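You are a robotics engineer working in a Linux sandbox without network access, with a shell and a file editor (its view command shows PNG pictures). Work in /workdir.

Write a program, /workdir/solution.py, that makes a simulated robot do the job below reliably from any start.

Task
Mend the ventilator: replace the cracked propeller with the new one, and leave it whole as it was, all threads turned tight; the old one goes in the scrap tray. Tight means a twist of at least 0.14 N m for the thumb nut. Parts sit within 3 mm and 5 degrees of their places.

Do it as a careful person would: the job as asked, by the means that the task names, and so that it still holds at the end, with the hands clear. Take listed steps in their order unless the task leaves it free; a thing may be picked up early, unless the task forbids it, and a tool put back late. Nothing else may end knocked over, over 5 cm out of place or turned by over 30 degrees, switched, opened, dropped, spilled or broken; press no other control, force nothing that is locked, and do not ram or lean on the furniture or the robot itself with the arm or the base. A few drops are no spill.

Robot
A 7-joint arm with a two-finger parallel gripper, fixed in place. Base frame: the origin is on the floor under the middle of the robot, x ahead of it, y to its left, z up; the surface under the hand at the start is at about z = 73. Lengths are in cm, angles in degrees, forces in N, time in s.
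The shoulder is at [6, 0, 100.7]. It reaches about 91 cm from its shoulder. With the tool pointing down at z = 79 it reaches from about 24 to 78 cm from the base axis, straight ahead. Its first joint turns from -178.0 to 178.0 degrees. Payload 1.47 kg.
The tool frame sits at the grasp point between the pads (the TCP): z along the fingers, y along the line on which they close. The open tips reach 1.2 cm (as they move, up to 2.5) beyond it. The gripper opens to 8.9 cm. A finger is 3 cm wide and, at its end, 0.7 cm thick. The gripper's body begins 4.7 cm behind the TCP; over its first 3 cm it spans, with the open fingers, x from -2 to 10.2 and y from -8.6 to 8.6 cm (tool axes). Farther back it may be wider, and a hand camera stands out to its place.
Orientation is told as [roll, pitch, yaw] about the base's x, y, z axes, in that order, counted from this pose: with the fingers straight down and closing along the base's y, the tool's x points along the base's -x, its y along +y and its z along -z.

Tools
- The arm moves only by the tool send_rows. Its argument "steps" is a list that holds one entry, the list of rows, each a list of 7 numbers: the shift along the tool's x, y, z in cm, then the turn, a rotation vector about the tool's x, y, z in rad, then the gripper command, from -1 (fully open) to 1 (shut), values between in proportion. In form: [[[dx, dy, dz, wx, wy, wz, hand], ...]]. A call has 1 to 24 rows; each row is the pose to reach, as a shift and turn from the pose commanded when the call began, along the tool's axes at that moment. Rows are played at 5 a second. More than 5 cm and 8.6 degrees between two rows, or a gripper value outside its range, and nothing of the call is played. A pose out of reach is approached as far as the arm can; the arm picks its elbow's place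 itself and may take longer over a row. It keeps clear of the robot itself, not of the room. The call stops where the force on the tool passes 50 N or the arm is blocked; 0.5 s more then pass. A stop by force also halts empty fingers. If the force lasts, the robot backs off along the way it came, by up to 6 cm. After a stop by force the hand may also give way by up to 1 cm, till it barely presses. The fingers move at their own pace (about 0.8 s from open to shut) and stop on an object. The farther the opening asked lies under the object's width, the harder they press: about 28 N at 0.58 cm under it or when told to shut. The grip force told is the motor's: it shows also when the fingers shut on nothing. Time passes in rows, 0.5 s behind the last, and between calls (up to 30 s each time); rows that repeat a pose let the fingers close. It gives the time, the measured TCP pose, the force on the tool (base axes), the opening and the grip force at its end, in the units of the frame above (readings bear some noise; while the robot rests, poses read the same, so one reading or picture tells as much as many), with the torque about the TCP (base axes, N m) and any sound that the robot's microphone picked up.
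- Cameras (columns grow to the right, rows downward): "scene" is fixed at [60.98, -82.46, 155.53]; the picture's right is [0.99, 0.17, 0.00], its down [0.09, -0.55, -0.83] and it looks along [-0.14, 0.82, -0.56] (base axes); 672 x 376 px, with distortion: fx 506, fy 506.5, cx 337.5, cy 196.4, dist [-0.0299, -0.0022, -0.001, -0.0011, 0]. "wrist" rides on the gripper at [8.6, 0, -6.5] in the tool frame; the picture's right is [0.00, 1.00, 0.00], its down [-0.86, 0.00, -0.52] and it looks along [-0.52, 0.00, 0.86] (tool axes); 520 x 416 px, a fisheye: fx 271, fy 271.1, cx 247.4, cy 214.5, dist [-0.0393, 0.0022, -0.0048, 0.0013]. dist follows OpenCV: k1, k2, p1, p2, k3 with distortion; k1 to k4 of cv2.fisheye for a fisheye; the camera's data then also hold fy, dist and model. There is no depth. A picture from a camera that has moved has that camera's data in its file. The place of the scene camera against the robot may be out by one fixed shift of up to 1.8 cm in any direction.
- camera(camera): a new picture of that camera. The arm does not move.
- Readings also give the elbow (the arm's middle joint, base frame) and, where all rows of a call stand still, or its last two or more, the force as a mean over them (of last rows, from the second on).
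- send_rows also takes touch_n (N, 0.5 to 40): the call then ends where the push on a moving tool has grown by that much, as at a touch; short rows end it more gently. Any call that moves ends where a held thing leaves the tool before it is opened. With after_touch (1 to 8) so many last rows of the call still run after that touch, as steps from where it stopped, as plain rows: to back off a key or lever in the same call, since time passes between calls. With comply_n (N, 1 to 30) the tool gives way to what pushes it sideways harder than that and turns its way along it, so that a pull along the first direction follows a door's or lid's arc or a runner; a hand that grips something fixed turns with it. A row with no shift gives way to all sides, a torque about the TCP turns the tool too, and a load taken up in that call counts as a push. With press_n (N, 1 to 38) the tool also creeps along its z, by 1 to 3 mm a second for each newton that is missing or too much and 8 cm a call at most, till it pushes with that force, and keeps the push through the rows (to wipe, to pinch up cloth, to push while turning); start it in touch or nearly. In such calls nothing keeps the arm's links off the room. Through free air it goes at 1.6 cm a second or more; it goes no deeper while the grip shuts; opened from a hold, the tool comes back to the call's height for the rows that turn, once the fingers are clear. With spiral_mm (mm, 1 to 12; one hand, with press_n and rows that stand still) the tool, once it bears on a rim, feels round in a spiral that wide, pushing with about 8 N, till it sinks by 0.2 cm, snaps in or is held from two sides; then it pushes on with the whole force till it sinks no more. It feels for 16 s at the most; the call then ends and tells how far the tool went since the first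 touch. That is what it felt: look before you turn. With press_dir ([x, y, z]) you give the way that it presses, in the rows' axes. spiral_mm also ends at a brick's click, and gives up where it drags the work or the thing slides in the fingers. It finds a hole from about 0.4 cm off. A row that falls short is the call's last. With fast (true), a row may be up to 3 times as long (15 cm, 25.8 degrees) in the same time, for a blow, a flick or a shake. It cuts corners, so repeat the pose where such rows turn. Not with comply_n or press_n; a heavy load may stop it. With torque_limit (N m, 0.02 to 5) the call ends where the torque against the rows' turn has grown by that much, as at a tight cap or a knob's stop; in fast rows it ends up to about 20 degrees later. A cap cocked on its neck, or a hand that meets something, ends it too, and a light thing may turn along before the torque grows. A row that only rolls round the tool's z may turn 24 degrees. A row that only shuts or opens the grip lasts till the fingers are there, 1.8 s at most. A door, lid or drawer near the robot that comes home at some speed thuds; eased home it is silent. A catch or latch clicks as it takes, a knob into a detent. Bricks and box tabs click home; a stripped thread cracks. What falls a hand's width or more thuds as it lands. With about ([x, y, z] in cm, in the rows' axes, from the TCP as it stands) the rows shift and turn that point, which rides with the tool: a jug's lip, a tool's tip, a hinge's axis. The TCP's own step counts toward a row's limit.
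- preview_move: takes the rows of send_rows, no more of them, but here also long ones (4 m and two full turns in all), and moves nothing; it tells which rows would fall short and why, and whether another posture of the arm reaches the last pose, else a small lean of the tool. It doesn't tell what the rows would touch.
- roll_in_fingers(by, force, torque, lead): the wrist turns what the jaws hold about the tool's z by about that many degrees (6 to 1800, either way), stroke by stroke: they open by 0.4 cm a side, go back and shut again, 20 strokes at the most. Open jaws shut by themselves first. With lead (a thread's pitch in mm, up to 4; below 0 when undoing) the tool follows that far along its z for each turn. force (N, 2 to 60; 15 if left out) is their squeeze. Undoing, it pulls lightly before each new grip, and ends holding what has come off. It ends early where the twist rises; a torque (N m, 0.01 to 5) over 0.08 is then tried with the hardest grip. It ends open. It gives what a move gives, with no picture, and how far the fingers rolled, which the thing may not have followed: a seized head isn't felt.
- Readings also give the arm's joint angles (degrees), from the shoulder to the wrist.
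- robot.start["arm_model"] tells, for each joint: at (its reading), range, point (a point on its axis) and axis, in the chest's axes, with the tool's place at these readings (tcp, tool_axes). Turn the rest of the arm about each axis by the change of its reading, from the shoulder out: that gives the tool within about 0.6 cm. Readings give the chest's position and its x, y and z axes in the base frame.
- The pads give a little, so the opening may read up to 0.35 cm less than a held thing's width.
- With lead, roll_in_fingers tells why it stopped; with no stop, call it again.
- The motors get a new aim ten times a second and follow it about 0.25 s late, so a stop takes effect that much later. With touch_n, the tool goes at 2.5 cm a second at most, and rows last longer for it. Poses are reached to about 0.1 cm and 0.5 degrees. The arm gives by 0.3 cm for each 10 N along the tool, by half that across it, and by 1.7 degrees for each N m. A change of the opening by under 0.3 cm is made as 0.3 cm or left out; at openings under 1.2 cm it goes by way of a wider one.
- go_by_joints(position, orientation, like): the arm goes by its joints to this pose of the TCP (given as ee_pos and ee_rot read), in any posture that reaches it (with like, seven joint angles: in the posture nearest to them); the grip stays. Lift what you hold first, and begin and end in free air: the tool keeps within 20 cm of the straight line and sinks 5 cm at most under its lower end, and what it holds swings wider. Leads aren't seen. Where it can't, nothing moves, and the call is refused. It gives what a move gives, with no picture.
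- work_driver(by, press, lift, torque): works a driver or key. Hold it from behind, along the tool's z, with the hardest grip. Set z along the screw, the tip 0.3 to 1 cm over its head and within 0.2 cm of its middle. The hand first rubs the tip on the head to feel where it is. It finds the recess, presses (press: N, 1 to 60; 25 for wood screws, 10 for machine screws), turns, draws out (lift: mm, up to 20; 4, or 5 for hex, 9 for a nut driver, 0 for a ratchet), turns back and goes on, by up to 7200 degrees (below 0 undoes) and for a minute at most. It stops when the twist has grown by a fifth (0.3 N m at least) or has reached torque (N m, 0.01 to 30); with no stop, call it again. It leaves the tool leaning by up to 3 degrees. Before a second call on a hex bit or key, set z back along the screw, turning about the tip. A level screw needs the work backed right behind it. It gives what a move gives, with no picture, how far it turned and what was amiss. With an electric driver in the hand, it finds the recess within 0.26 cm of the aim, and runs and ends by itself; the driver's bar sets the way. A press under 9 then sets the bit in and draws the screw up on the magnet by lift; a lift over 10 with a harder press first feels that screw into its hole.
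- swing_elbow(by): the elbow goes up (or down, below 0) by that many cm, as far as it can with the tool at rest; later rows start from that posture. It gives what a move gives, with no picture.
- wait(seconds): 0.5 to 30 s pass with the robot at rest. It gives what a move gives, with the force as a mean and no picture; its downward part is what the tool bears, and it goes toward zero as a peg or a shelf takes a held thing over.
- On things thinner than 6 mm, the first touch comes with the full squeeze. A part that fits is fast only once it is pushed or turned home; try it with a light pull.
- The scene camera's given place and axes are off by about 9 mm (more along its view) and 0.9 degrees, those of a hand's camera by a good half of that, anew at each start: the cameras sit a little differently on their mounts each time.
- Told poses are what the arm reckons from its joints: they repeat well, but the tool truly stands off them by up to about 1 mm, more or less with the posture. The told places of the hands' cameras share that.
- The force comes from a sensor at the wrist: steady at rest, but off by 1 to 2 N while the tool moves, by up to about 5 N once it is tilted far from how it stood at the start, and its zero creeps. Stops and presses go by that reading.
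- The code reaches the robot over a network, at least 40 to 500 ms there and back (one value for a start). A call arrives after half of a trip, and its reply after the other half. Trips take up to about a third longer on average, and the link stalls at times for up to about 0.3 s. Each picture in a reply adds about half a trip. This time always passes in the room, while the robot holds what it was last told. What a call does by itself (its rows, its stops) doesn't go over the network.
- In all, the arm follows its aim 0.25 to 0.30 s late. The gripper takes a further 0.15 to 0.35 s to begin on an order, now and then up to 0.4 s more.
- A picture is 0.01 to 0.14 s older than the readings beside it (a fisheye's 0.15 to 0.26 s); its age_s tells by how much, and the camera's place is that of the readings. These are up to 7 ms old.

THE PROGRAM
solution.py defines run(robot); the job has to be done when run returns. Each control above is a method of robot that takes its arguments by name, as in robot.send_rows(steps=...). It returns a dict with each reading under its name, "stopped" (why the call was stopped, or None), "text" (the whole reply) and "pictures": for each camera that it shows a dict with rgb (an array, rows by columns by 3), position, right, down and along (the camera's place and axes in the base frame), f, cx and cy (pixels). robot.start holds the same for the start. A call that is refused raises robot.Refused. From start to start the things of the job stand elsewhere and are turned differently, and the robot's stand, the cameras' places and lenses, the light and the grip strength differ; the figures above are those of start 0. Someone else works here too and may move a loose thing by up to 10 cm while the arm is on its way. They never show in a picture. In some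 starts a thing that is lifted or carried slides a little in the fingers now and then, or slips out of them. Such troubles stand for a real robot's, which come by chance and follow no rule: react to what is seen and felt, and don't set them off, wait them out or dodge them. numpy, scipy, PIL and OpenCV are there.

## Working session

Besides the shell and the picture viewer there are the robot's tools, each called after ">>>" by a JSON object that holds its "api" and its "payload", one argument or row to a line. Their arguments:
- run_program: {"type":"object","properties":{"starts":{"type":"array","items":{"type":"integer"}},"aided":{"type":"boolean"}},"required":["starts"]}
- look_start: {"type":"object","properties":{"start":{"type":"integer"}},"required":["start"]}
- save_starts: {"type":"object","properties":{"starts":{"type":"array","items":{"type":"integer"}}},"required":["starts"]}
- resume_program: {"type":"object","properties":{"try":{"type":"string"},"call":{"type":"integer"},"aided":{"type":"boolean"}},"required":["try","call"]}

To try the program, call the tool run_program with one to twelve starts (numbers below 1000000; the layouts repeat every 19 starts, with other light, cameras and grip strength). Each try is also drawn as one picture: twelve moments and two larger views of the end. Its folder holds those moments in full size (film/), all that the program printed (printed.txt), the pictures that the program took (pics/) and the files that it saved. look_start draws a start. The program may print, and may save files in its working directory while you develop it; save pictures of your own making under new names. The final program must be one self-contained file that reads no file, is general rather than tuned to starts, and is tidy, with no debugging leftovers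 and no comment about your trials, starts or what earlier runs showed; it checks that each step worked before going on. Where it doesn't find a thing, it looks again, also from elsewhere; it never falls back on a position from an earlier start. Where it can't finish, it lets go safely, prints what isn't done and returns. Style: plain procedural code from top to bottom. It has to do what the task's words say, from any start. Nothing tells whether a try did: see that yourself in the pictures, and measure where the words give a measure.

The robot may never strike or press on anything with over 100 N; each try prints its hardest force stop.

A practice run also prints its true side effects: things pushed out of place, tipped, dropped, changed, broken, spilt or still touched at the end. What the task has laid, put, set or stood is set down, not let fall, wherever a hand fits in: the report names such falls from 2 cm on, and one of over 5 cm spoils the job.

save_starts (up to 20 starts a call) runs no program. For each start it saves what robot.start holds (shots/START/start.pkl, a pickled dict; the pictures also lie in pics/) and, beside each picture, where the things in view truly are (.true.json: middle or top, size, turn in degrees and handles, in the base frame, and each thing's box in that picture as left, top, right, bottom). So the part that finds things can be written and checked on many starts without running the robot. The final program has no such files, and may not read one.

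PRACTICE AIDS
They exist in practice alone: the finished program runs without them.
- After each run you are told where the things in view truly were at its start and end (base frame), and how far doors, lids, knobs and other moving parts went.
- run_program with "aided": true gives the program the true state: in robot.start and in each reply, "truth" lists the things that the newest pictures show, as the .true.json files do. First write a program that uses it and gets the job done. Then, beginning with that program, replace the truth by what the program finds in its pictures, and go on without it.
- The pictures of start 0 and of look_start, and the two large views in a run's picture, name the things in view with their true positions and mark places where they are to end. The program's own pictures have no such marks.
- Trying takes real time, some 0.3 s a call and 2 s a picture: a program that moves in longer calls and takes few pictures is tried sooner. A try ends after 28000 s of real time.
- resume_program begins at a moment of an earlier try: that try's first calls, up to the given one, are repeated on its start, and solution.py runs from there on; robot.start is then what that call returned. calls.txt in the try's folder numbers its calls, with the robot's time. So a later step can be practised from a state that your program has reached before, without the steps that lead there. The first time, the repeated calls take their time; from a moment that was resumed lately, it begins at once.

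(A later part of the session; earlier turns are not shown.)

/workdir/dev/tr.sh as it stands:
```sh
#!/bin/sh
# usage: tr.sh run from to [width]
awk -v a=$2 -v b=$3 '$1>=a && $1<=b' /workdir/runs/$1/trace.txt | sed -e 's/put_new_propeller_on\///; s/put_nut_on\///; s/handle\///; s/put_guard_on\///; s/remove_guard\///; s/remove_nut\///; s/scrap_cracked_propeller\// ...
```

```bash
cd /workdir; cat src/4_job.py
```

```text
# ---------------------------------------------------------------- finding things

def survey():
    """Find the ventilator, the new propeller and the tray from high up; gives the pictures taken."""
    scene = arm["robot"].start["pictures"]["scene"]
    scene = view_of(scene, np.zeros(6), white_of(scene))
    ahead = polar(bearing(arm["p"]), 20, TABLE + PROPELLER["height"])
    blades, tray = find_blue_blades(scene, ahead, 80, least=0.6), find_tray(scene, ahead, 70, slack=6)
    hints = [bearing(place) for place in (blades and blades[0], tray) if place is not None]
    visited, views = [], []
    for angle in [hint + np.clip(np.mean(hints) - hint, -10, 10) for hint in hints] + [20, 55, -15, 85]:
        if any(abs(angle - other) < 15 for other in visited):
            continue
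        point = polar(angle, 44, TABLE + 39)
        if not visited:
            unfold(point, angle - 20)
        move(point, angle - 20)
        visited.append(angle)
        views.append(look())
        blades = find_blue_blades(views[-1], at(point, TABLE + PROPELLER["height"]), 48)
        sights = {"new propeller": blades and blades[0], "tray": find_tray(views[-1], point, 45, slack=2),
                  "guard": find_round(views[-1], GUARD, at(point, PARTS["guard"]["seat"]), 40, 0.55, 0.25)}
        where.update({name: place for name, place in sights.items() if place is not None and name not in where})
        if len(where) == len(sights):
            where["housing"] = at(where["guard"], RIM)
            for name in ("nut", "cracked propeller"):
                where[name] = at(where["guard"], PARTS[name]["seat"])
            return [view["picture"] for view in views]
    raise Trouble("the ventilator, the new propeller and the tray were not all found")


def unfold(point, yaw):
    """Bring the elbow up over the line to the work, where the arm is free to turn either way."""
    move(at(arm["p"], max(arm["p"][2], point[2] - 2)), within=3)
    try:
        note(arm["robot"].go_by_joints(position=point.tolist(), orientation=[0, 0, float(yaw)],
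                                       like=[float(bearing(point)), -5, 0, 95, 0, 90, -160]))
    except arm["robot"].Refused:
        pass


def calibrate():
    """Find how the hand camera sits on its mount, from the new propeller's bore seen from all
    sides; gives the pictures taken."""
    name = "new propeller"
    stations = [(-20, 0, 0), (-20, -10, 0), (-110, -10, 0), (-200, -10, 0), (-290, -10, 0), (-290, 0, 0),
                (-290, 0, 13), (-200, 0, 10), (-110, 0, 13), (-20, 0, 13)]
    for _ in range(3):
        travel(where[name], bearing(where[name]) - 20)
        locate(name)
        sights = []
        for turn, height, short in stations:
            shy = max(0, distance(where[name], arm["shoulder"]) - reach(TRAVEL))
            height = height if distance(where[name], where["housing"]) > 22 else height / 4
            move(towards(where[name], TRAVEL + height, max(short - shy / 2, 0)), bearing(where[name]) + turn)
            view = look()
            blades = find_blue_blades(view, where[name], 4)
            bore = find_bore(view, blades[0] if blades else where[name])
            if bore is not None:
                sights.append((view["picture"], project(view, bore)))
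        if len(sights) >= len(stations) - 2:
            mount, miss = solve_mount(sights, where[name])
            if miss < 1.5:
                eye["mount"] = mount
                return [picture for picture, _ in sights]
    raise Trouble("the hand camera could not be calibrated")


def search(what, finder):
    """Look for a thing round its last place, then from other sides and from higher up, and end over it."""
    present = np.clip(arm["yaw"] - bearing(where[what]), -340, -20)
    for turn, height in ((present, 0), (-20, 0), (-200, 0), (-20, 10), (-110, 10), (-200, 16), (-20, 18)):
        yaw = bearing(where[what]) + turn
        if height or turn != present or np.linalg.norm(towards(where[what], TRAVEL) - arm["p"]) > 2:
            travel(where[what], yaw, z=TRAVEL + height)
        for _ in range(3):
            place = finder(look(), 12 + height)
            if place is None:
                break
            where[what] = place
            if np.linalg.norm(towards(place, TRAVEL) - arm["p"]) < 2:
                return place
            travel(place, yaw)
    raise Trouble(f"the {what} is not to be found")


def locate_housing():
    """The axis of the open housing, seen with an empty hand."""
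    place = search("housing", lambda view, half: find_round(view, HOUSING, where["housing"], half, 0.42))
    for name in PARTS:
        if where[name][2] > TABLE + 8:
            where[name] = at(place, where[name][2])
    return place


def locate_tray():
    return search("tray", lambda view, half: find_tray(view, where["tray"], half))


def locate(name):
    """The part's place, on the ventilator or on the table."""
    part = PARTS[name]

    def finder(view, half):
        guesses = [(at(where[name], TABLE + part["height"]), half)]
        if on_ventilator(where[name]):
            guesses.insert(0, (at(where["housing"], part["seat"]), half if name == "guard" else 1.5))
        for guess, radius in guesses:
            place = FINDERS[name](view, guess, radius)
            if place is not None and (guess[2] > TABLE + 8 or not on_ventilator(place)):
                return place
        return None

    return search(name, finder)


def free_spot(name, avoid):
    """The place on the bare table, near the robot and in easy reach, that has the most room for a part."""
    cells, radius = table_map["cells"], PARTS[name]["radius"]
    span = distance(cells, arm["shoulder"])
    margins = [table_map["room"] - max(radius, 4), distance(cells, where["housing"]) - 21,
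               distance(cells, where["tray"]) - radius - 12, reach(TRAVEL) + 0.5 - span, span - 32]
    margins += [distance(cells, where[other]) - max(radius, 4) - PARTS[other]["radius"] - 1
                for other in PARTS if other != name]
    margins += [distance(cells, place) - 8 for place in avoid]
    margin = np.minimum.reduce(margins)
    if margin.max() < -1.5:
        raise Trouble(f"there is no room to put the {name} down")
    return cells[peak(np.minimum(margin, 2.5) - 0.02 * span)]


# ---------------------------------------------------------------- taking and putting down

def approach(name):
    """Bring the open fingers round a part, looking again on the way down in case it is moved.
    A part beyond the upright hand's reach is approached with a lean."""
    part = PARTS[name]
    set_fingers(part["opening"])
    for _ in range(6):
        travel(where[name], grip_yaw(name))
        if name != "guard" and on_ventilator(where[name]):
            locate_housing()
        place = locate(name)
        if name != "guard" and on_ventilator(place):
            place = where[name] = at(where["housing"], place[2])
        z = place[2] + part["grip"]
        beyond = 0 if on_ventilator(place) else distance(place, arm["shoulder"]) - reach(z + 3)
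        yaw, lean = (bearing(place) - 180, np.clip(6 + 2 * beyond, 10, 28)) if beyond > 0 else (grip_yaw(name), 0)
        z += 1.4 * np.sin(np.radians(lean)) * (name != "nut") / 2
        travel(place, yaw)
        for height in (7, 2.8, 0):
            if height == 7 and on_ventilator(place):
                continue
            point = at(place, z + height) if lean or height < 7 else towards(place, z + height)
            if height == 0 and move(point, yaw, lean, step=0.5, touch=3) and arm["p"][2] > z + 0.35:
                break
            if height:
                move(point, yaw, lean, step=3, within=0.1 if height < 7 else 0.4)
            seen = place if on_ventilator(place) else FINDERS[name](look(), place, 11 if height else 2)
            if seen is None or distance(seen, place) > 0.9:
                where[name] = place if seen is None else seen
                break
            if height == 7:
                place = where[name] = seen
        else:
            return
        move(arm["p"] + 2 * UP, lean=lean, step=1)
    raise Trouble(f"the fingers do not get round the {name}")


def grip_yaw(name):
    """Propellers are taken with a gap between two blades towards the camera."""
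    if name in ("guard", "nut") or name not in heading:
        return clear_yaw(name, where[name], 0)
    return clear_yaw(name, where[name], heading[name] + 45, 90)


def take(name):
    """Take a part off the table or the ventilator and lift it to the travel height."""
    approach(name)
    fitted, lean = on_ventilator(where[name]), arm["lean"] * (arm["lean"] > 5)
    if fitted and name == "nut":
        unscrew()
    squeeze(name)
    arm.update(holds=name, held_heading=heading.get(name, 0) - arm["yaw"], held_lean=lean)
    note(arm["reply"])
    if fitted and name == "guard":
        pull_guard_off()
    height = 5 if fitted and "propeller" in name else 1.5
    for _ in range(3):
        top = at(arm["p"], where[name][2] + PARTS[name]["grip"] + height)
        if not move(top, lean=lean, step=0.5, touch=6):
            rise(lean)
            return
        stay(4, comply_n=1.5)
    raise Trouble(f"the {name} does not come free")


def pull_guard_off():
    """Pull a little harder at a time till the guard pops off, but do not carry the ventilator with it."""
    start, rest = arm["p"].copy(), arm["reply"]["contact_force"][2]
    for _ in range(20):
        pull = rest - send([[0, 0, -0.15, 0, 0, 0]])["contact_force"][2]
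        if arm["p"][2] > start[2] + 0.5:
            if pull < 6:
                return
            break
    move(start - 0.3 * UP, step=0.2, touch=12)
    raise Trouble("the guard does not come off")


def roll(degrees, torque, height):
    """Turn the nut in the fingers from a level pose on the shaft; gives why it stopped and how far it went."""
    move(at(where["housing"], PARTS["nut"]["seat"] + PARTS["nut"]["grip"] + height), step=0.3, within=0.1)
    lead = 10 * PITCH * np.sign(degrees)
    reply = note(arm["robot"].roll_in_fingers(by=degrees, force=25, lead=float(lead), torque=torque))
    arm["hand"] = 1.0 if gripping("nut") else 1 - 2 * reply["finger_gap"] / 8.9
    return reply["stopped"] or "", abs(reply.get("fingers rolled", 0)) / 360


def unscrew():
    turns = 0.0
    for _ in range(7):
        stopped, turned = roll(-720, 0.45, PITCH * min(turns, THREAD_TURNS))
        turns += turned
        if "come off" in stopped or turns > THREAD_TURNS + 2:
            return


def set_down(spot, floor):
    """Lower the held part till it stands on the floor, and let go. Tells whether it got there."""
    name, lean = arm["holds"], arm["held_lean"]
    part = PARTS[name]
    yaw = bearing(spot) - 180 if lean else clear_yaw(name, at(spot, floor), 0)
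    z = floor + part["height"] + part["grip"]
    travel(spot, yaw, lean)
    move(at(spot, z + 4.5), yaw, lean, step=3)
    for _ in range(3):
        if not move(at(spot, z + 1.2), yaw, lean, step=0.5, touch=2.5):
            break
    for _ in range(3):
        move(at(spot, z - 1.2), yaw, lean, step=0.2, touch=2.5)
        if arm["p"][2] < z + 0.5:
            break
    if arm["p"][2] > z + 1.0:
        rise(lean)
        return False
    where[name], heading[name] = at(spot, floor + part["height"]), arm["yaw"] + arm["held_heading"]
    let_go(name)
    return True


def let_go(name):
    set_fingers(PARTS[name]["opening"])
    move(arm["p"] + 2.5 * UP, lean=arm["lean"], step=1)
    rise()


def park():
    """Stand the held part on a free spot of the table."""
    tried = []
    for _ in range(4):
        tried.append(free_spot(arm["holds"], tried))
        if set_down(tried[-1], TABLE):
            return True
    raise Trouble(f"the {arm['holds']} could not be put down")


def handle(name, put):
    """Take a part and put it where it belongs. Begins anew if it slips or had to be stood down on the way."""
    for _ in range(7):
        try:
            take(name)
            if (put is park or not arm["held_lean"]) and put():
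                return
            if arm["holds"]:
                park()
                locate_housing()
        except Slipped:
            where[name] = at(arm["p"], where[name][2] if distance(arm["p"], where[name]) < 3 else TABLE)
            print(f"The {name} is not in the fingers; looking for it.")
            let_go(name)
    raise Trouble(f"the {name} could not be put in its place")


# ---------------------------------------------------------------- the steps of the job

def scrap():
    """Lay the held propeller in the tray and see that it lies there."""
    name = arm["holds"]
    travel(where["tray"], clear_yaw(name, where["tray"], 0))
    tray = find_tray(look(), where["tray"], 12)
    return set_down(where["tray"] if tray is None else tray, TRAY_FLOOR) and distance(locate_tray(), locate(name)) < 2


def line_up(yaw):
    """Hold the part upright just over the ventilator, on its axis. Gives the hand's yaw and lean and the
    way from the part's foot to the TCP, or None if the part sits too badly in the fingers."""
    name = arm["holds"]
    part = PARTS[name]
    travel(where["housing"], yaw)
    top, tilt = held_pose(look(), name)
    for _ in range(4):
        if abs(tilt) > 7 or abs(top[0]) > 0.8:
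            return None
        lean = -tilt * (abs(tilt) > 1.5)
        offset = part["height"] * UP - attitude(yaw, lean) @ top
        move(at(where["housing"], RIM + 1.0) + offset, yaw, lean, step=1.5, within=0.08)
        before, (top, tilt) = top, held_pose(look(), name)
        if np.linalg.norm(top - before) < 0.15:
            return yaw, lean, offset
    return None


def foot_height(pose):
    return arm["p"][2] - pose[2][2]


def lower_on(pose, foot):
    """Lower the lined-up part till it touches, but with its foot no lower than this."""
    yaw, lean, offset = pose
    move(at(where["housing"], foot) + offset, yaw, lean, step=0.25, touch=2.5)


def lift_off(pose):
    move(at(arm["p"], RIM + 1.0 + pose[2][2]), lean=pose[1], step=0.5)


def ease_off():
    for _ in range(3):
        if np.linalg.norm(stay(8, press_n=1, comply_n=2)["contact_force"]) < 3:
            break


def slide_on_shaft(yaw, seat):
    """Put the held part over the shaft, feeling for its hole if need be. Tells whether its foot reached the seat."""
    for _ in range(3):
        pose = line_up(yaw)
        if pose is None:
            return False
        lower_on(pose, seat - 0.6)
        for attempt in range(6):
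            if foot_height(pose) < seat - 0.45:
                break
            if attempt == 1 and foot_height(pose) > SHAFT_TIP - 0.3:
                stay(5, press_n=7, spiral_mm=4)
            stay(8, press_n=5, comply_n=2)
            if abs(foot_height(pose) - seat) < 0.33:
                ease_off()
                return True
        lift_off(pose)
    return False


def fit_propeller():
    name = "new propeller"
    yaw = clear_yaw(name, where["housing"], heading["fitted blades"] - arm["held_heading"], 90)
    if not slide_on_shaft(yaw, PROPELLER["seat"] - PROPELLER["height"]):
        return False
    where[name] = at(where["housing"], PROPELLER["seat"])
    let_go(name)
    return distance(locate_housing(), locate(name)) < 0.5


def fit_nut():
    part = PARTS["nut"]
    if not slide_on_shaft(bearing(where["housing"]) - 30, part["seat"] - part["height"] + PITCH * THREAD_TURNS):
        return False
    where["nut"] = at(where["housing"], part["seat"])
    set_fingers(4.4)
    tight = screw_on()
    let_go("nut")
    return distance(locate_housing(), locate("nut")) < 0.6 and tight


def screw_on():
    """Run the nut down its thread and draw it tight. Tells whether it is both down and tight."""
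    turns = 0.0
    for _ in range(7):
        stopped, turned = roll(720, 0.25, PITCH * max(THREAD_TURNS - turns, 0))
        turns += turned
        if "twist" in stopped:
            break
    if not THREAD_TURNS - 1 < turns < THREAD_TURNS + 6:
        return False
    yaw = bearing(arm["p"]) + np.clip(arm["yaw"] - bearing(arm["p"]), -300, -40)
    move(at(where["housing"], PARTS["nut"]["seat"] + PARTS["nut"]["grip"]), yaw, step=0.3, within=0.1)
    rest = arm["reply"]["ft_torque"][2]
    squeeze("nut")
    for _ in range(30):
        if send([[0, 0, 0, 0, 0, np.radians(0.5)]] * 2)["ft_torque"][2] - rest >= TIGHT:
            return gripping("nut")
    return False


def fit_guard():
    part = PARTS["guard"]
    seat = part["seat"] - part["height"]
    as_before = bearing(where["housing"]) - 180 + wrapped(180 - arm["held_heading"] - bearing(where["housing"]))
    yaw = np.clip(as_before, bearing(where["housing"]) - 342, bearing(where["housing"]) - 18)
    for _ in range(3):
        pose = line_up(yaw)
        if pose is None:
            return False
        lower_on(pose, seat - 0.8)
        snapped = False
        for force in (8, 16, 24, 30, 34, 38, 38):
            if snapped or abs(foot_height(pose) - seat) > 0.7 and force > 8:
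                break
            snapped = "snap" in stay(8, press_n=force, comply_n=3).get("heard", "")
        ease_off()
        if snapped or holds_fast():
            where["guard"] = at(where["housing"], part["seat"])
            let_go("guard")
            return distance(locate("guard"), where["housing"]) < 1
        lift_off(pose)
    return False


def holds_fast():
    """Try the gripped guard with a light pull."""
    rest, start = arm["reply"]["contact_force"][2], arm["p"][2]
    for _ in range(10):
        if rest - send([[0, 0, -0.08, 0, 0, 0]])["contact_force"][2] > 4:
            ease_off()
            return True
        if arm["p"][2] > start + 0.3:
            break
    return False


def prepare():
    pictures = survey() + calibrate()
    locate("new propeller")
    map_table([view_of(picture, eye["mount"], eye["white"]) for picture in pictures])
    where["housing"] = at(locate("guard"), RIM)


def remove_guard():
    handle("guard", park)


def remove_nut():
    handle("nut", park)


def scrap_cracked_propeller():
    name = "cracked propeller"
    locate_tray()
    locate_housing()
    heading[name] = heading["fitted blades"] = tan_blades_heading(look(), where[name])
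    handle(name, scrap)
    locate_housing()


def put_new_propeller_on():
    handle("new propeller", fit_propeller)


def put_nut_on():
    handle("nut", fit_nut)


def put_guard_on():
    handle("guard", fit_guard)


def withdraw():
    """Stand down whatever is still held and take the hand clear of everything."""
    try:
        if arm["holds"] and np.linalg.norm(arm["p"] - where[arm["holds"]]) < 2.5:
            let_go(arm["holds"])
        if arm["holds"]:
            park()
        rise()
        move(polar(bearing(arm["p"]), 42, TABLE + 36), bearing(arm["p"]) - 90)
    except (Trouble, Slipped, arm["robot"].Refused) as reason:
        print("The hand could not be taken clear:", reason)


def run(robot):
    for state in (arm, eye, where, heading, table_map):
        state.clear()
    arm.update(robot=robot, hand=-1.0, holds=None,
               shoulder=np.add(robot.start["chest position"], robot.start["arm_model"]["point"][1]))
    eye["mount"] = np.zeros(6)
    note(robot.start)
    steps = [("find the parts", prepare), ("take the guard off", remove_guard), ("take the nut off", remove_nut),
             ("scrap the cracked propeller", scrap_cracked_propeller), ("fit the new propeller", put_new_propeller_on),
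             ("screw the nut on tight", put_nut_on), ("snap the guard on", put_guard_on)]
    for number, (_, step) in enumerate(steps):
        try:
            step()
        except (Trouble, robot.Refused) as reason:
            print(f"Stopped: {reason}. Not done:", ", ".join(title for title, _ in steps[number:]))
            break
    else:
        print("The ventilator is mended.")
    withdraw()
```

```bash
cd /workdir; cat src/2_vision.py
```

```text
# ---------------------------------------------------------------- pictures

def camera_of(picture, mount):
    """A picture's lens and pose, corrected by a shift and a turn of the camera on its mount."""
    axes = np.array([picture["right"], picture["down"], picture["along"]], float)
    view = {key: picture[key] for key in ("f", "fy", "cx", "cy", "dist", "model")}
    view["position"] = np.asarray(picture["position"]) + mount[:3] @ axes
    view["axes"] = Rotation.from_rotvec(mount[3:]).as_matrix() @ axes
    return view


def white_of(picture):
    """The colour of the picture's pale surfaces."""
    colours = picture["rgb"][::3, ::3].reshape(-1, 3).astype(np.float32)
    light = colours.sum(1)
    return np.median(colours[light >= np.percentile(light, 60)], 0) + 1


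def view_of(picture, mount, white):
    """The camera with its image, in which pale surfaces are about 1, and the image's slopes."""
    view = camera_of(picture, mount)
    image = picture["rgb"].astype(np.float32) / (white * white_of(picture).mean() / white.mean())
    soft = cv2.GaussianBlur(np.sqrt(image + 0.01), (0, 0), 0.8)
    view.update(picture=picture, image=image,
                slopes=(cv2.Sobel(soft, -1, 1, 0) / 8, cv2.Sobel(soft, -1, 0, 1) / 8))
    return view


def project(view, points):
    x, y, z = np.moveaxis((np.asarray(points, float) - view["position"]) @ view["axes"].T, -1, 0)
    k = view["dist"]
    if view["model"] == "fisheye":
        r = np.hypot(x, y) + 1e-12
        t = np.minimum(np.arctan2(r, z), 1.4)
        scale = t * np.polyval([k[3], k[2], k[1], k[0], 1], t * t) / r
    else:
        z = np.maximum(z, 1e-3)
        scale = np.polyval([k[4], k[1], k[0], 1], np.minimum((x * x + y * y) / (z * z), 2)) / z
    return np.stack([x * scale * view["f"] + view["cx"], y * scale * view["fy"] + view["cy"]], -1)


def sample(image, pixels):
    pixels = pixels.astype(np.float32)
    return cv2.remap(image, pixels[..., 0], pixels[..., 1], cv2.INTER_LINEAR)


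def grid(centre, half, cell):
    steps = np.arange(-round(half / cell), round(half / cell) + 1) * cell
    return np.stack(np.meshgrid(centre[0] + steps, centre[1] + steps), -1)


def from_above(view, cells, z, image=None):
    """The image redrawn on a level grid at height z."""
    points = np.dstack([cells, np.full(cells.shape[:2], z)])
    return sample(view["image"] if image is None else image, project(view, points))


def band(outer, cell, inner=-1.0):
    """An averaging kernel: a disc, or a ring."""
    radius = np.linalg.norm(grid([0, 0], outer + cell, cell), axis=2)
    kernel = ((radius <= outer) & (radius > inner)).astype(np.float32)
    return kernel / kernel.sum()


def filtered(image, kernel):
    return cv2.filter2D(image.astype(np.float32), -1, kernel, borderType=cv2.BORDER_CONSTANT)


def peak(score):
    return np.unravel_index(score.argmax(), score.shape)


def is_blue(image):
    return image[..., 2] - image[..., 0] > 0.12 * (image[..., 2] + image[..., 0]) + 0.02


def is_red(image):
    return (image[..., 0] - image[..., 1] > 0.25 * (image[..., 0] + image[..., 1]) + 0.03) & (image[..., 0] > 0.1)


def is_tan(image):
    return (image[..., 1] - image[..., 2] > 0.07 * (image[..., 1] + image[..., 2]) + 0.015) & ~is_red(image)


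def mean_round(view, image, cells, z, radius):
    """For each cell, an image's mean on a level circle round it."""
    return np.mean([from_above(view, cells + radius * unit(angle), z, image) for angle in range(0, 360, 20)], 0)


def ring_scores(view, outline, guess, half, cell):
    """For a grid of places, how well edges follow the outline's circles there (up to 1)."""
    cells = grid(guess, half, cell)
    size, total = len(cells), 0.0
    for radius, depth, _, _ in outline:
        pad = int(radius / cell) + 2
        top = from_above(view, grid(guess, (size // 2 + pad) * cell, cell), guess[2] - depth)
        top = cv2.GaussianBlur(np.log(top + 0.05), (0, 0), 0.8)
        gx, gy = cv2.Sobel(top, -1, 1, 0) / 8, cv2.Sobel(top, -1, 0, 1) / 8
        strength = (gx * gx + gy * gy).sum(2) + 0.03 ** 2
        straight, diagonal = (gx * gx - gy * gy).sum(2) / strength, 2 * (gx * gy).sum(2) / strength
        for angle in range(0, 360, 5):
            column, row = pad + np.round(radius * unit(angle) / cell).astype(int)
            window = np.s_[row:row + size, column:column + size]
            total = total + straight[window] * unit(2 * angle)[0] + diagonal[window] * unit(2 * angle)[1]
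    return cells, total / (72 * len(outline)) * (distance(cells, guess) <= half)


def edge_support(view, outline, tops, axes):
    """For each pose of an outline, how strongly the image's edges run along it."""
    sight = view["position"] - tops
    near = sight - axes * (sight * axes).sum(1, keepdims=True)
    near /= np.linalg.norm(near, axis=1, keepdims=True)
    side, total = np.cross(axes, near), 0.0
    for radius, depth, first, last in outline:
        cos, sin = unit(np.linspace(first, last, 60))[..., None]
        pixels = project(view, (tops - depth * axes)[:, None] + radius * (cos * near[:, None] + sin * side[:, None]))
        way = np.gradient(pixels, axis=1)
        way /= np.linalg.norm(way, axis=2, keepdims=True) + 1e-9
        gx, gy = (sample(slope, pixels) for slope in view["slopes"])
        across = np.linalg.norm(gx * way[..., 1:] - gy * way[..., :1], axis=2)
        along = np.linalg.norm(gx * way[..., :1] + gy * way[..., 1:], axis=2)
        total = total + (np.sqrt(across + 0.002) - np.sqrt(along + 0.002)).mean(1)
    return total / len(outline)


def climb(score, start):
    """The nearest maximum of a score."""
    simplex = start + np.vstack([np.zeros(len(start)), 0.08 * np.eye(len(start))])
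    options = dict(initial_simplex=simplex, xatol=0.005, fatol=1e-4)
    return minimize(lambda q: -score(q), start, method="Nelder-Mead", options=options).x


def find_round(view, outline, guess, half, least, cell=0.15, allowed=None):
    """The place of an upright round thing whose top is at the guess's height, or None."""
    cells, score = ring_scores(view, outline, guess, half, cell)
    if allowed is not None:
        score *= allowed(cells)
    if score.max() < least:
        return None
    fit = climb(lambda q: edge_support(view, outline, at(q, guess[2])[None], UP[None])[0], cells[peak(score)])
    return at(fit, guess[2])


def blade_wave(mask, cell):
    """For each cell, the four-fold pattern of a mask round it; its phase is the blades' heading."""
    ring = band(6.8, cell, 3.8)
    x, y = np.moveaxis(grid([0, 0], 6.8 + cell, cell), -1, 0)
    wave = ring * np.exp(4j * np.arctan2(y, x))
    return filtered(mask, wave.real) + 1j * filtered(mask, wave.imag)


def find_blue_blades(view, guess, half, least=0.9):
    """The rough place of the new propeller and its blades' heading, or None."""
    cell = 0.25
    cells = grid(guess, half + 10, cell)
    blue = is_blue(from_above(view, cells, guess[2] - 1.5))
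    wave = blade_wave(blue, cell)
    filled = np.minimum(1.5 * filtered(blue, band(7.0, cell, 2.6)), 4 * np.abs(wave))
    score = (filled + np.abs(wave) - 3 * filtered(blue, band(10, cell, 8.5))) * (distance(cells, guess) <= half)
    if score.max() < least:
        return None
    return at(cells[peak(score)], guess[2]), np.degrees(np.angle(wave[peak(score)])) / 4


def tan_blades_heading(view, hub):
    cell = 0.25
    top = from_above(view, grid(hub, 8, cell), hub[2] - 1.5)
    wave = blade_wave((top[..., 0] - top[..., 2]) / (top[..., 0] + top[..., 2] + 0.02), cell)
    return np.degrees(np.angle(wave[len(wave) // 2, len(wave) // 2])) / 4


def find_bore(view, guess):
    """The middle of the dark hole in a propeller's hub, or None."""
    cell = 0.05
    cells = grid(guess, 3.2, cell)
    light = from_above(view, cells, guess[2])[..., 1:].mean(2)
    around = cv2.erode(cv2.GaussianBlur(light, (0, 0), 2), (band(0.95, cell, 0.7) > 0).astype(np.uint8))
    score = (around - filtered(light, band(0.28, cell))) / (around + 0.05) * (distance(cells, guess) < 2)
    if score.max() < 0.3:
        return None
    middle = cells[peak(score)]
    for _ in range(3):
        cells = grid(middle, 0.7, 0.025)
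        light = from_above(view, cells, guess[2])[..., 1:].mean(2)
        radius = distance(cells, middle)
        plane, rim = np.dstack([cells - middle, np.ones_like(radius)]), (radius > 0.55) & (radius < 0.7)
        shade = 1 - light / (plane @ np.linalg.lstsq(plane[rim], light[rim], rcond=None)[0])
        weight = np.clip((shade / np.percentile(shade[radius < 0.3], 20) - 0.3) / 0.4, 0, 1) * (radius < 0.62)
        if not weight.sum() > 0:
            return None
        middle = (cells * weight[..., None]).sum((0, 1)) / weight.sum()
    return at(middle, guess[2])


def find_tray(view, guess, half, slack=1.0):
    """The middle of the red square tray, or None."""
    cells = grid(guess, half + 14, 0.2)
    red = is_red(from_above(view, cells, TABLE + 2.5)).astype(np.uint8)
    count, labels = cv2.connectedComponents(cv2.morphologyEx(red, cv2.MORPH_OPEN, np.ones((3, 3), np.uint8)))
    if count < 2:
        return None
    largest = 1 + np.bincount(labels.ravel())[1:].argmax()
    middle, sides, _ = cv2.minAreaRect(cells[labels == largest].astype(np.float32))
    return at(middle, TRAY_FLOOR) if np.abs(np.array(sides) - TRAY_SIDE).max() < slack else None


def find_nut(view, guess, half):
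    """The black cap of the nut. On the table it counts only where the table was bare before."""
    def allowed(cells):
        inside, outside = (mean_round(view, view["image"].mean(2), cells, guess[2] - 0.5, r) for r in (0.9, 2.1))
        return (inside < 0.65 * outside) & ((guess[2] > RIM) | (room_at(cells) > 0))

    return find_round(view, NUT, guess, half + 1, 0.6, 0.1, allowed)


def find_cracked_propeller(view, guess, half):
    """A hub amid tan blades."""
    def allowed(cells):
        return mean_round(view, is_tan(view["image"]).astype(np.float32), cells, guess[2] - 1.5, 5.0) > 0.35

    return find_round(view, HUB if guess[2] < TABLE + 5 else HUB[:1], guess, half, 0.45, 0.08, allowed)


def find_new_propeller(view, guess, half):
    """A hub amid blue blades."""
    blades = find_blue_blades(view, guess, half, least=0.7)
    if blades is None:
        return None
    heading["new propeller"] = blades[1]
    return find_round(view, HUB if guess[2] < TABLE + 5 else HUB[:1], blades[0], 2.0, 0.4, 0.07)


def find_guard(view, guess, half):
    return find_round(view, GUARD, guess, half, 0.42)


FINDERS = {"guard": find_guard, "nut": find_nut, "cracked propeller": find_cracked_propeller,
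           "new propeller": find_new_propeller}


def solve_mount(sights, bore):
    """The camera's mounting error that explains sights of one point, and the worst miss in pixels."""
    def misses(q):
        point = at(q[6:], bore[2])
        seen = [(project(camera_of(picture, q[:6]), point) - pixel) / 0.25 for picture, pixel in sights]
        return np.concatenate(seen + [q[:3] / 0.4, q[3:6] / 0.006])

    fit = least_squares(misses, np.append(np.zeros(6), bore[:2]), x_scale=[1, 1, 1, 0.02, 0.02, 0.02, 1, 1])
    return fit.x[:6], np.abs(fit.fun[:-6]).max() * 0.25


def held_pose(view, name):
    """How the part sits in the fingers: its top in the tool's axes, and its tilt about the closing line."""
    part = PARTS[name]
    view = dict(view, position=(view["position"] - arm["p"]) @ arm["R"], axes=view["axes"] @ arm["R"])

    def score(poses):
        tilt = np.radians(10 * poses[:, 3])
        axes = -np.column_stack([np.sin(tilt), 0 * tilt, np.cos(tilt)])
        unusual = ((poses - [0, 0, part["grip"], 0]) ** 2).sum(1)
        return edge_support(view, part["held_outline"], poses[:, :3], axes) - 0.01 * unusual

    tilts = [0.0] if name == "nut" else np.linspace(-0.9, 0.9, 13)
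    choices = np.meshgrid(np.linspace(-1, 1, 26), [-0.06, 0.06], part["grip"] + np.linspace(-0.8, 0.8, 21), tilts)
    poses = np.stack(choices, -1).reshape(-1, 4)
    free = 3 if name == "nut" else 4
    best = climb(lambda q: score(np.append(q, 0)[None, :4])[0], poses[score(poses).argmax(), :free])
    return best[:3], 10 * np.append(best, 0)[3]


def map_table(views):
    """Chart the plain, pale surface round the new propeller, with each cell's distance from its border."""
    cell = 0.4
    cells = grid(polar(bearing(where["housing"]), 40, TABLE), 64, cell)
    round_propeller = np.abs(distance(cells, where["new propeller"]) - 11) < 2
    votes = np.zeros(cells.shape[:2])
    for view in views:
        soft = cv2.GaussianBlur(view["image"], (0, 0), 1.2)
        light = np.log(soft.mean(2) + 0.02)
        edge = np.hypot(cv2.Sobel(light, -1, 1, 0), cv2.Sobel(light, -1, 0, 1)) / 8
        plain = (edge < 0.025) & (np.ptp(soft, axis=2) < 0.2 * soft.max(2)) & (soft.mean(2) > 0.3)
        plain = from_above(view, cells, TABLE, cv2.erode(plain.astype(np.float32), np.ones((3, 3)))) > 0.5
        plain = cv2.morphologyEx(plain.astype(np.uint8), cv2.MORPH_OPEN, (band(1.5, cell) > 0).astype(np.uint8))
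        labels = cv2.connectedComponents(plain, connectivity=4)[1]
        touching = labels[round_propeller & (plain > 0)]
        if touching.size:
            votes += labels == np.bincount(touching).argmax()
    bare = np.pad(votes >= 2, 1).astype(np.uint8)
    table_map.update(cells=cells, cell=cell, room=cv2.distanceTransform(bare, cv2.DIST_L2, 5)[1:-1, 1:-1] * cell)


def room_at(cells):
    return sample(table_map["room"], (cells - table_map["cells"][0, 0]) / table_map["cell"])
```

```bash
cd /workdir; ls runs | tail -50; ls runs/023_start53; cat dev/hook.py; cat dev/lab.py; cat dev/ev.py; cat runs/023_start53/printed.txt | head -30
```

```text
014_start10
014_start12
014_start16
014_start17
014_start3
014_start5
014_start7
015_start0
015_start3
016_start20
016_start21
016_start23
016_start24
016_start25
016_start26
016_start27
016_start28
016_start29
016_start31
016_start35
016_start36
017_start24
017_start30
017_start32
017_start33
017_start34
017_start37
017_start38
017_start39
017_start40
017_start41
017_start42
017_start43
018_start37
019_start37
020_start37
021_start37
022_start37
023_start44
023_start45
023_start46
023_start47
023_start48
023_start49
023_start50
023_start51
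023_start52
023_start53
023_start54
023_start55
calls.txt
film
film.png
log.pkl
pics
printed.txt
solution.py
trace.txt


# ---- development hook ----
import pickle as _pickle, inspect as _inspect
_real_run = run
class _Spy:
    def __init__(self, robot):
        self._r = robot; self.start = robot.start; self.Refused = robot.Refused; self.log = []; self.n = 0
        self.f = open("trace.txt", "w"); self.last = robot.start; self.truth = robot.start.get("truth")
    def __getattr__(self, name):
        def call(**kw):
            self.n += 1
            if self.n > 900: raise SystemExit('call budget')
            where = "/".join(f.function for f in _inspect.stack(0)[1:8][::-1] if f.function not in ("run", "<module>", "call", "send") and "solution" in f.filename)
            try: r = getattr(self._r, name)(**kw)
            except self._r.Refused as e:
                self.f.write(f"{self.n} {where} {name} REFUSED {e}\n"); self.f.flush(); raise
            if "ee_pos" in r:
                self.last = r
                a = {k: v for k, v in kw.items() if k != "steps"}
                if "steps" in kw: a["n"] = len(kw["steps"][0]); a["d"] = np.round(kw["steps"][0][-1][:3], 2).tolist()
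                extra = [l for l in r["text"].split("\n") if not l.startswith(("time", "ee_", "contact_f", "ft_t", "finger_g", "grip_f", "joint", "elbow", "chest", "mean f"))]
                self.f.write(f"{self.n} t{r['time']} {where} {name if name != 'send_rows' else ''} {a} -> {r['ee_pos']} {r['ee_rot']} F{r.get('mean force', r['contact_force'])} T{r['ft_torque']} g{r['finger_gap']} j7={r['joint angles'][6]} {' | '.join(extra)[:200]}\n")
            elif name == "camera":
                self.truth = r.get("truth")
                self.log.append(dict(n=self.n, tag=where, pos=self.last["ee_pos"], rot=self.last["ee_rot"], gap=self.last["finger_gap"], truth=self.truth, joints=self.last["joint angles"]))
                t = "; ".join(f"{t['name'].split()[0]} {t.get('centre')} {t['yaw']} {t.get('tilt')}" for t in (self.truth or []) if t["name"] != "scrap")
                self.f.write(f"{self.n} {where} CAM {t}\n")
                _pickle.dump(self.log, open("log.pkl", "wb"))
            self.f.flush()
            return r
        return call
def run(robot):
    spy = _Spy(robot)
    try: _real_run(spy)
    finally: spy.f.close()
import sys, pickle, os; sys.path.insert(0, '/workdir/dev')
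import numpy as np, cv2, sol
from sol import *
from data import *
arm['shoulder'] = np.array([6, 0, 100.7])
def top_of(l, name):
    t = T(l, {'guard': 'wire guard', 'nut': 'thumb nut', 'housing': 'ventilator'}.get(name, name))
    if t is None: return None
    c = np.array(t['centre'], float)
    if name == 'housing': return at(c, RIM)
    return at(c, c[2] + PARTS[name]['height'] / 2)
_M = pickle.load(open('/workdir/dev/mcache.pkl', 'rb')) if os.path.exists('/workdir/dev/mcache.pkl') else {}
def setup(key, L):
    if key not in _M:
        white = white_of(L[0]['pic']); sights = []
        for l in L:
            if l['tag'].endswith('calibrate/look'):
                g = top_of(l, 'new propeller'); g[2] = TABLE + 3.2
                v = view_of(l['pic'], np.zeros(6), white); b = find_blue_blades(v, g, 4); bore = find_bore(v, b[0] if b else g)
                if bore is not None: sights.append((v['picture'], project(v, bore)))
        m, miss = solve_mount(sights[-10:], g); _M[key] = (m, white, miss, len(sights))
        pickle.dump(_M, open('/workdir/dev/mcache.pkl', 'wb'))
    eye['mount'], eye['white'] = _M[key][:2]
    return _M[key]
def V(l):
    arm['p'], arm['R'] = l['p'], l['R']
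    return view_of(l['pic'], eye['mount'], eye['white'])
def N(L, n): return [l for l in L if l['n'] == n][0]
import sys, glob, re
for pat in sys.argv[1:]:
    for d in sorted(glob.glob(f'/workdir/runs/{pat}_start*'), key=lambda d: int(d.split('start')[1])):
        L = open(d + '/trace.txt').read().split('\n'); ev = []
        for l in L:
            w = l.split()
            if 'left the tool' in l or 'thud' in l: ev.append(f"SLIP@{w[0]} {w[2].split('/')[0]}..{'/'.join(w[2].split('/')[-3:])} {re.search(r'-> (.*?])', l).group(1)}")
            if 'spiral_mm' in l: ev.append('spiral:' + ('nut' if 'nut' in w[2] else 'prop'))
            if 'lift_off' in l: ev.append('liftoff@' + w[0])
            if 'crack' in l.split('j7=')[-1] and 'j7=' in l: ev.append('CRACK')
        n = lambda s: sum(s in l for l in L)
        tw = [float(re.search(r'T\[.*?, .*?, (.*?)\]', l).group(1)) for l in L if re.search(r'screw_on  \{', l)]
        rolled = sum(float(x) for l in L if 'screw_on' in l for x in re.findall(r'fingers rolled: ([-0-9.]+)', l))
        print(d.split('/')[-1], 'cal', n('calibrate/look CAM'), 'appr', n('approach/look CAM'), 'lineup', n('line_up/look CAM'), 'rolled', rolled, 'tw', len(tw), tw[-1:], 'snap', n('snap'), ev)
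The nut is not in the fingers; looking for it.
Stopped: the arm was stopped: stopped in row 3: the force on the tool passed its limit at 50 N (the readings are from after the stop); the commanded pose is now the measured one. Not done: screw the nut on tight, snap the guard on
```

```bash
cd /workdir; sh dev/tr.sh 023_start53 180 215 220; ls runs/023_start53/pics | tail -20; ls runs/023_start53/film
```

```text
180 t470.9 take/approach/look wait {'seconds': 0.5} -> [38.4, 13.0, 78.79] [-0.1, 0.1, -39.9] F[0.19, 0.29, 0.06] T[-0.04, 0.05, 0.0] g4.85 j7=-97.1 
181 take/approach/look CAM ventilator [43.9, 35.9, 79.6] -46.0 0; new [43.9, 36.0, 83.4] -141.0 0; thumb [38.3, 13.1, 74.0] 133.0 0; wire [65.9, -6.5, 75.2] -71.0 0; cracked [21.8, 46.9, 75.0] 42.0 0; scrap [22.0, 46.7, 
182 t473.6 take/approach/move  {'touch_n': 3, 'n': 7, 'd': [0.05, -0.04, 2.84]} -> [38.29, 13.03, 75.94] [-0.1, 0.1, -39.9] F[0.1, 0.3, 0.2] T[-0.04, 0.02, 0.0] g4.85 j7=-93.5 
183 t474.8 take/approach/look wait {'seconds': 0.5} -> [38.29, 13.01, 75.94] [-0.1, 0.1, -39.9] F[0.09, 0.34, 0.17] T[0.01, 0.04, 0.0] g4.85 j7=-93.6 
184 take/approach/look CAM ventilator [43.9, 35.9, 79.6] -46.0 0; new [43.9, 36.0, 83.4] -141.0 0; thumb [38.3, 13.1, 74.0] 133.0 0; wire [65.9, -6.5, 75.2] -71.0 0; cracked [21.8, 46.9, 75.0] 42.0 0; scrap [22.0, 46.7, 
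185 t477.4 take/squeeze/set_fingers/stay  {'n': 1, 'd': [0.0, 0.0, 0.0]} -> [38.29, 13.02, 75.94] [-0.1, 0.1, -40.4] F[-0.16, 0.21, 0.18] T[-0.02, -0.01, 0.01] g2.96 j7=-93.2 
186 t479.1 take/move  {'touch_n': 6, 'n': 5, 'd': [0.0, -0.0, -1.51]} -> [38.29, 12.99, 77.41] [-0.1, 0.1, -40.4] F[0.3, -0.2, -0.2] T[0.03, 0.05, 0.0] g2.96 j7=-98.0 
187 t481.5 take/rise/move  {'n': 8, 'd': [0.03, -0.03, -16.59]} -> [38.2, 12.99, 94.04] [0.1, 0.0, -40.3] F[0.0, 0.1, 0.1] T[0.0, 0.0, 0.0] g2.96 j7=-92.4 
188 t483.6 fit_nut/slide_on_shaft/line_up/travel/move  {'n': 9, 'd': [10.53, 21.18, 0.08]} -> [42.53, 30.75, 94.1] [-0.2, -0.3, 1.3] F[0.2, 0.7, -0.1] T[-0.09, 0.04, 0.0] g2.13 j7=-149.3 heard: thud | stopped in row 7: t
189 t485.1 let_go/set_fingers/stay  {'n': 1, 'd': [0.0, 0.0, 0.0]} -> [42.52, 30.76, 94.11] [-0.2, -0.3, 1.4] F[0.02, 0.17, 0.11] T[-0.01, 0.04, 0.0] g4.85 j7=-149.3 
190 t486.7 let_go/move  {'n': 4, 'd': [-0.01, -0.01, -2.5]} -> [42.55, 30.77, 96.59] [-0.1, -0.3, 1.4] F[0.0, 0.0, 0.0] T[0.02, 0.0, 0.0] g4.85 j7=-146.1 
191 t487.7 take/approach/set_fingers/stay  {'n': 1, 'd': [0.0, 0.0, 0.0]} -> [42.56, 30.76, 96.57] [-0.2, -0.3, 1.4] F[0.06, 0.21, 0.05] T[-0.03, 0.02, 0.0] g4.85 j7=-146.1 
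192 t490.0 take/approach/travel/move  {'n': 8, 'd': [0.04, -0.0, 2.57]} -> [42.49, 30.72, 94.0] [0.3, 0.2, -50.2] F[0.0, -0.1, -0.3] T[0.03, 0.0, 0.0] g4.85 j7=-104.3 
193 t491.4 take/approach/locate_housing/search/travel/move  {'n': 3, 'd': [3.14, 4.41, 0.03]} -> [43.88, 36.02, 94.01] [-0.1, -0.1, -50.2] F[0.1, 0.1, 0.3] T[-0.01, 0.01, 0.0] g4.85 j7=-105.2 
194 t492.6 take/approach/locate_housing/search/look wait {'seconds': 0.5} -> [43.87, 36.0, 94.01] [0.0, -0.1, -50.2] F[0.0, -0.07, 0.24] T[0.05, -0.01, 0.01] g4.85 j7=-105.2 
195 take/approach/locate_housing/search/look CAM 
196 t494.4 take/approach/locate/search/travel/move  {'n': 3, 'd': [-3.18, -4.39, 0.02]} -> [42.54, 30.72, 94.0] [0.0, -0.1, -50.2] F[0.3, 0.0, 0.5] T[0.0, 0.05, 0.01] g4.85 j7=-103.9 
197 t495.6 take/approach/locate/search/look wait {'seconds': 0.5} -> [42.54, 30.71, 94.0] [0.0, -0.1, -50.2] F[0.12, -0.04, 0.25] T[0.02, 0.01, 0.01] g4.85 j7=-103.9 
198 take/approach/locate/search/look CAM 
199 t498.9 take/approach/locate/search/travel/move  {'n': 10, 'd': [0.04, 0.02, -0.0]} -> [42.5, 30.74, 93.97] [0.0, 0.2, 20.1] F[0.2, 0.1, 0.3] T[0.0, 0.03, 0.01] g4.85 j7=-166.2 
200 t500.1 take/approach/locate/search/look wait {'seconds': 0.5} -> [42.5, 30.74, 93.97] [0.0, 0.2, 20.0] F[0.06, 0.06, 0.3] T[0.0, 0.02, 0.01] g4.85 j7=-166.1 
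201 take/approach/locate/search/look CAM 
202 t502.0 take/approach/locate/search/travel/move  {'n': 3, 'd': [4.72, -7.1, -0.01]} -> [40.62, 22.44, 94.01] [0.3, 0.0, 20.0] F[0.1, 0.2, 0.1] T[-0.02, 0.03, 0.0] g4.85 j7=-150.5 
203 t503.2 take/approach/locate/search/look wait {'seconds': 0.5} -> [40.59, 22.47, 94.03] [0.2, 0.0, 20.1] F[0.24, -0.2, 0.09] T[0.01, 0.07, 0.0] g4.85 j7=-150.6 
204 take/approach/locate/search/look CAM 
205 t506.5 take/approach/travel/move  {'n': 10, 'd': [0.04, 0.13, 0.03]} -> [40.49, 22.56, 94.01] [0.1, 0.0, -50.0] F[0.2, 0.2, 0.1] T[-0.02, 0.03, 0.0] g4.85 j7=-86.3 
206 t508.2 take/approach/move  {'n': 5, 'd': [0.0, 0.01, 11.06]} -> [40.47, 22.53, 82.91] [0.0, 0.0, -50.0] F[-0.3, -0.1, 0.1] T[0.02, -0.05, 0.0] g4.85 j7=-100.5 
207 t509.5 take/approach/look wait {'seconds': 0.5} -> [40.48, 22.58, 82.93] [0.1, 0.0, -49.9] F[-0.18, -0.33, -0.12] T[0.06, -0.03, 0.0] g4.85 j7=-100.5 
208 take/approach/look CAM 
209 t511.1 take/approach/move  {'n': 3, 'd': [-0.36, -0.11, 4.18]} -> [40.49, 22.53, 81.5] [0.2, 0.0, -49.9] F[0.2, 0.1, -0.1] T[-0.02, 0.04, 0.0] g4.85 j7=-103.9 stops so far: 1, the hardest at 50 N | stopped in row 3: 
210 t513.3 withdraw/rise/move  {'n': 7, 'd': [-0.0, 0.04, -12.5]} -> [40.56, 22.52, 94.07] [-0.3, 0.1, -49.9] F[-0.1, -0.4, 0.1] T[0.07, -0.01, 0.01] g4.85 j7=-87.6 stops so far: 1, the hardest at 50 N
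211 t515.0 withdraw/move  {'n': 5, 'd': [-0.06, 0.66, -14.93]} -> [41.1, 22.95, 108.95] [0.3, 0.0, -56.9] F[0.0, 0.1, 0.3] T[-0.01, 0.0, 0.0] g4.85 j7=-79.3 stops so far: 1, the hardest at 50 N
197_wrist.json
197_wrist.png
202_wrist.json
202_wrist.png
206_wrist.json
206_wrist.png
209_wrist.json
209_wrist.png
212_wrist.json
212_wrist.png
224_wrist.json
224_wrist.png
227_wrist.json
227_wrist.png
230_wrist.json
230_wrist.png
233_wrist.json
233_wrist.png
237_wrist.json
237_wrist.png
00_0s.png
01_17s.png
02_36s.png
03_48s.png
04_70s.png
05_89s.png
06_108s.png
07_248s.png
08_353s.png
09_392s.png
10_461s.png
11_515s.png
```

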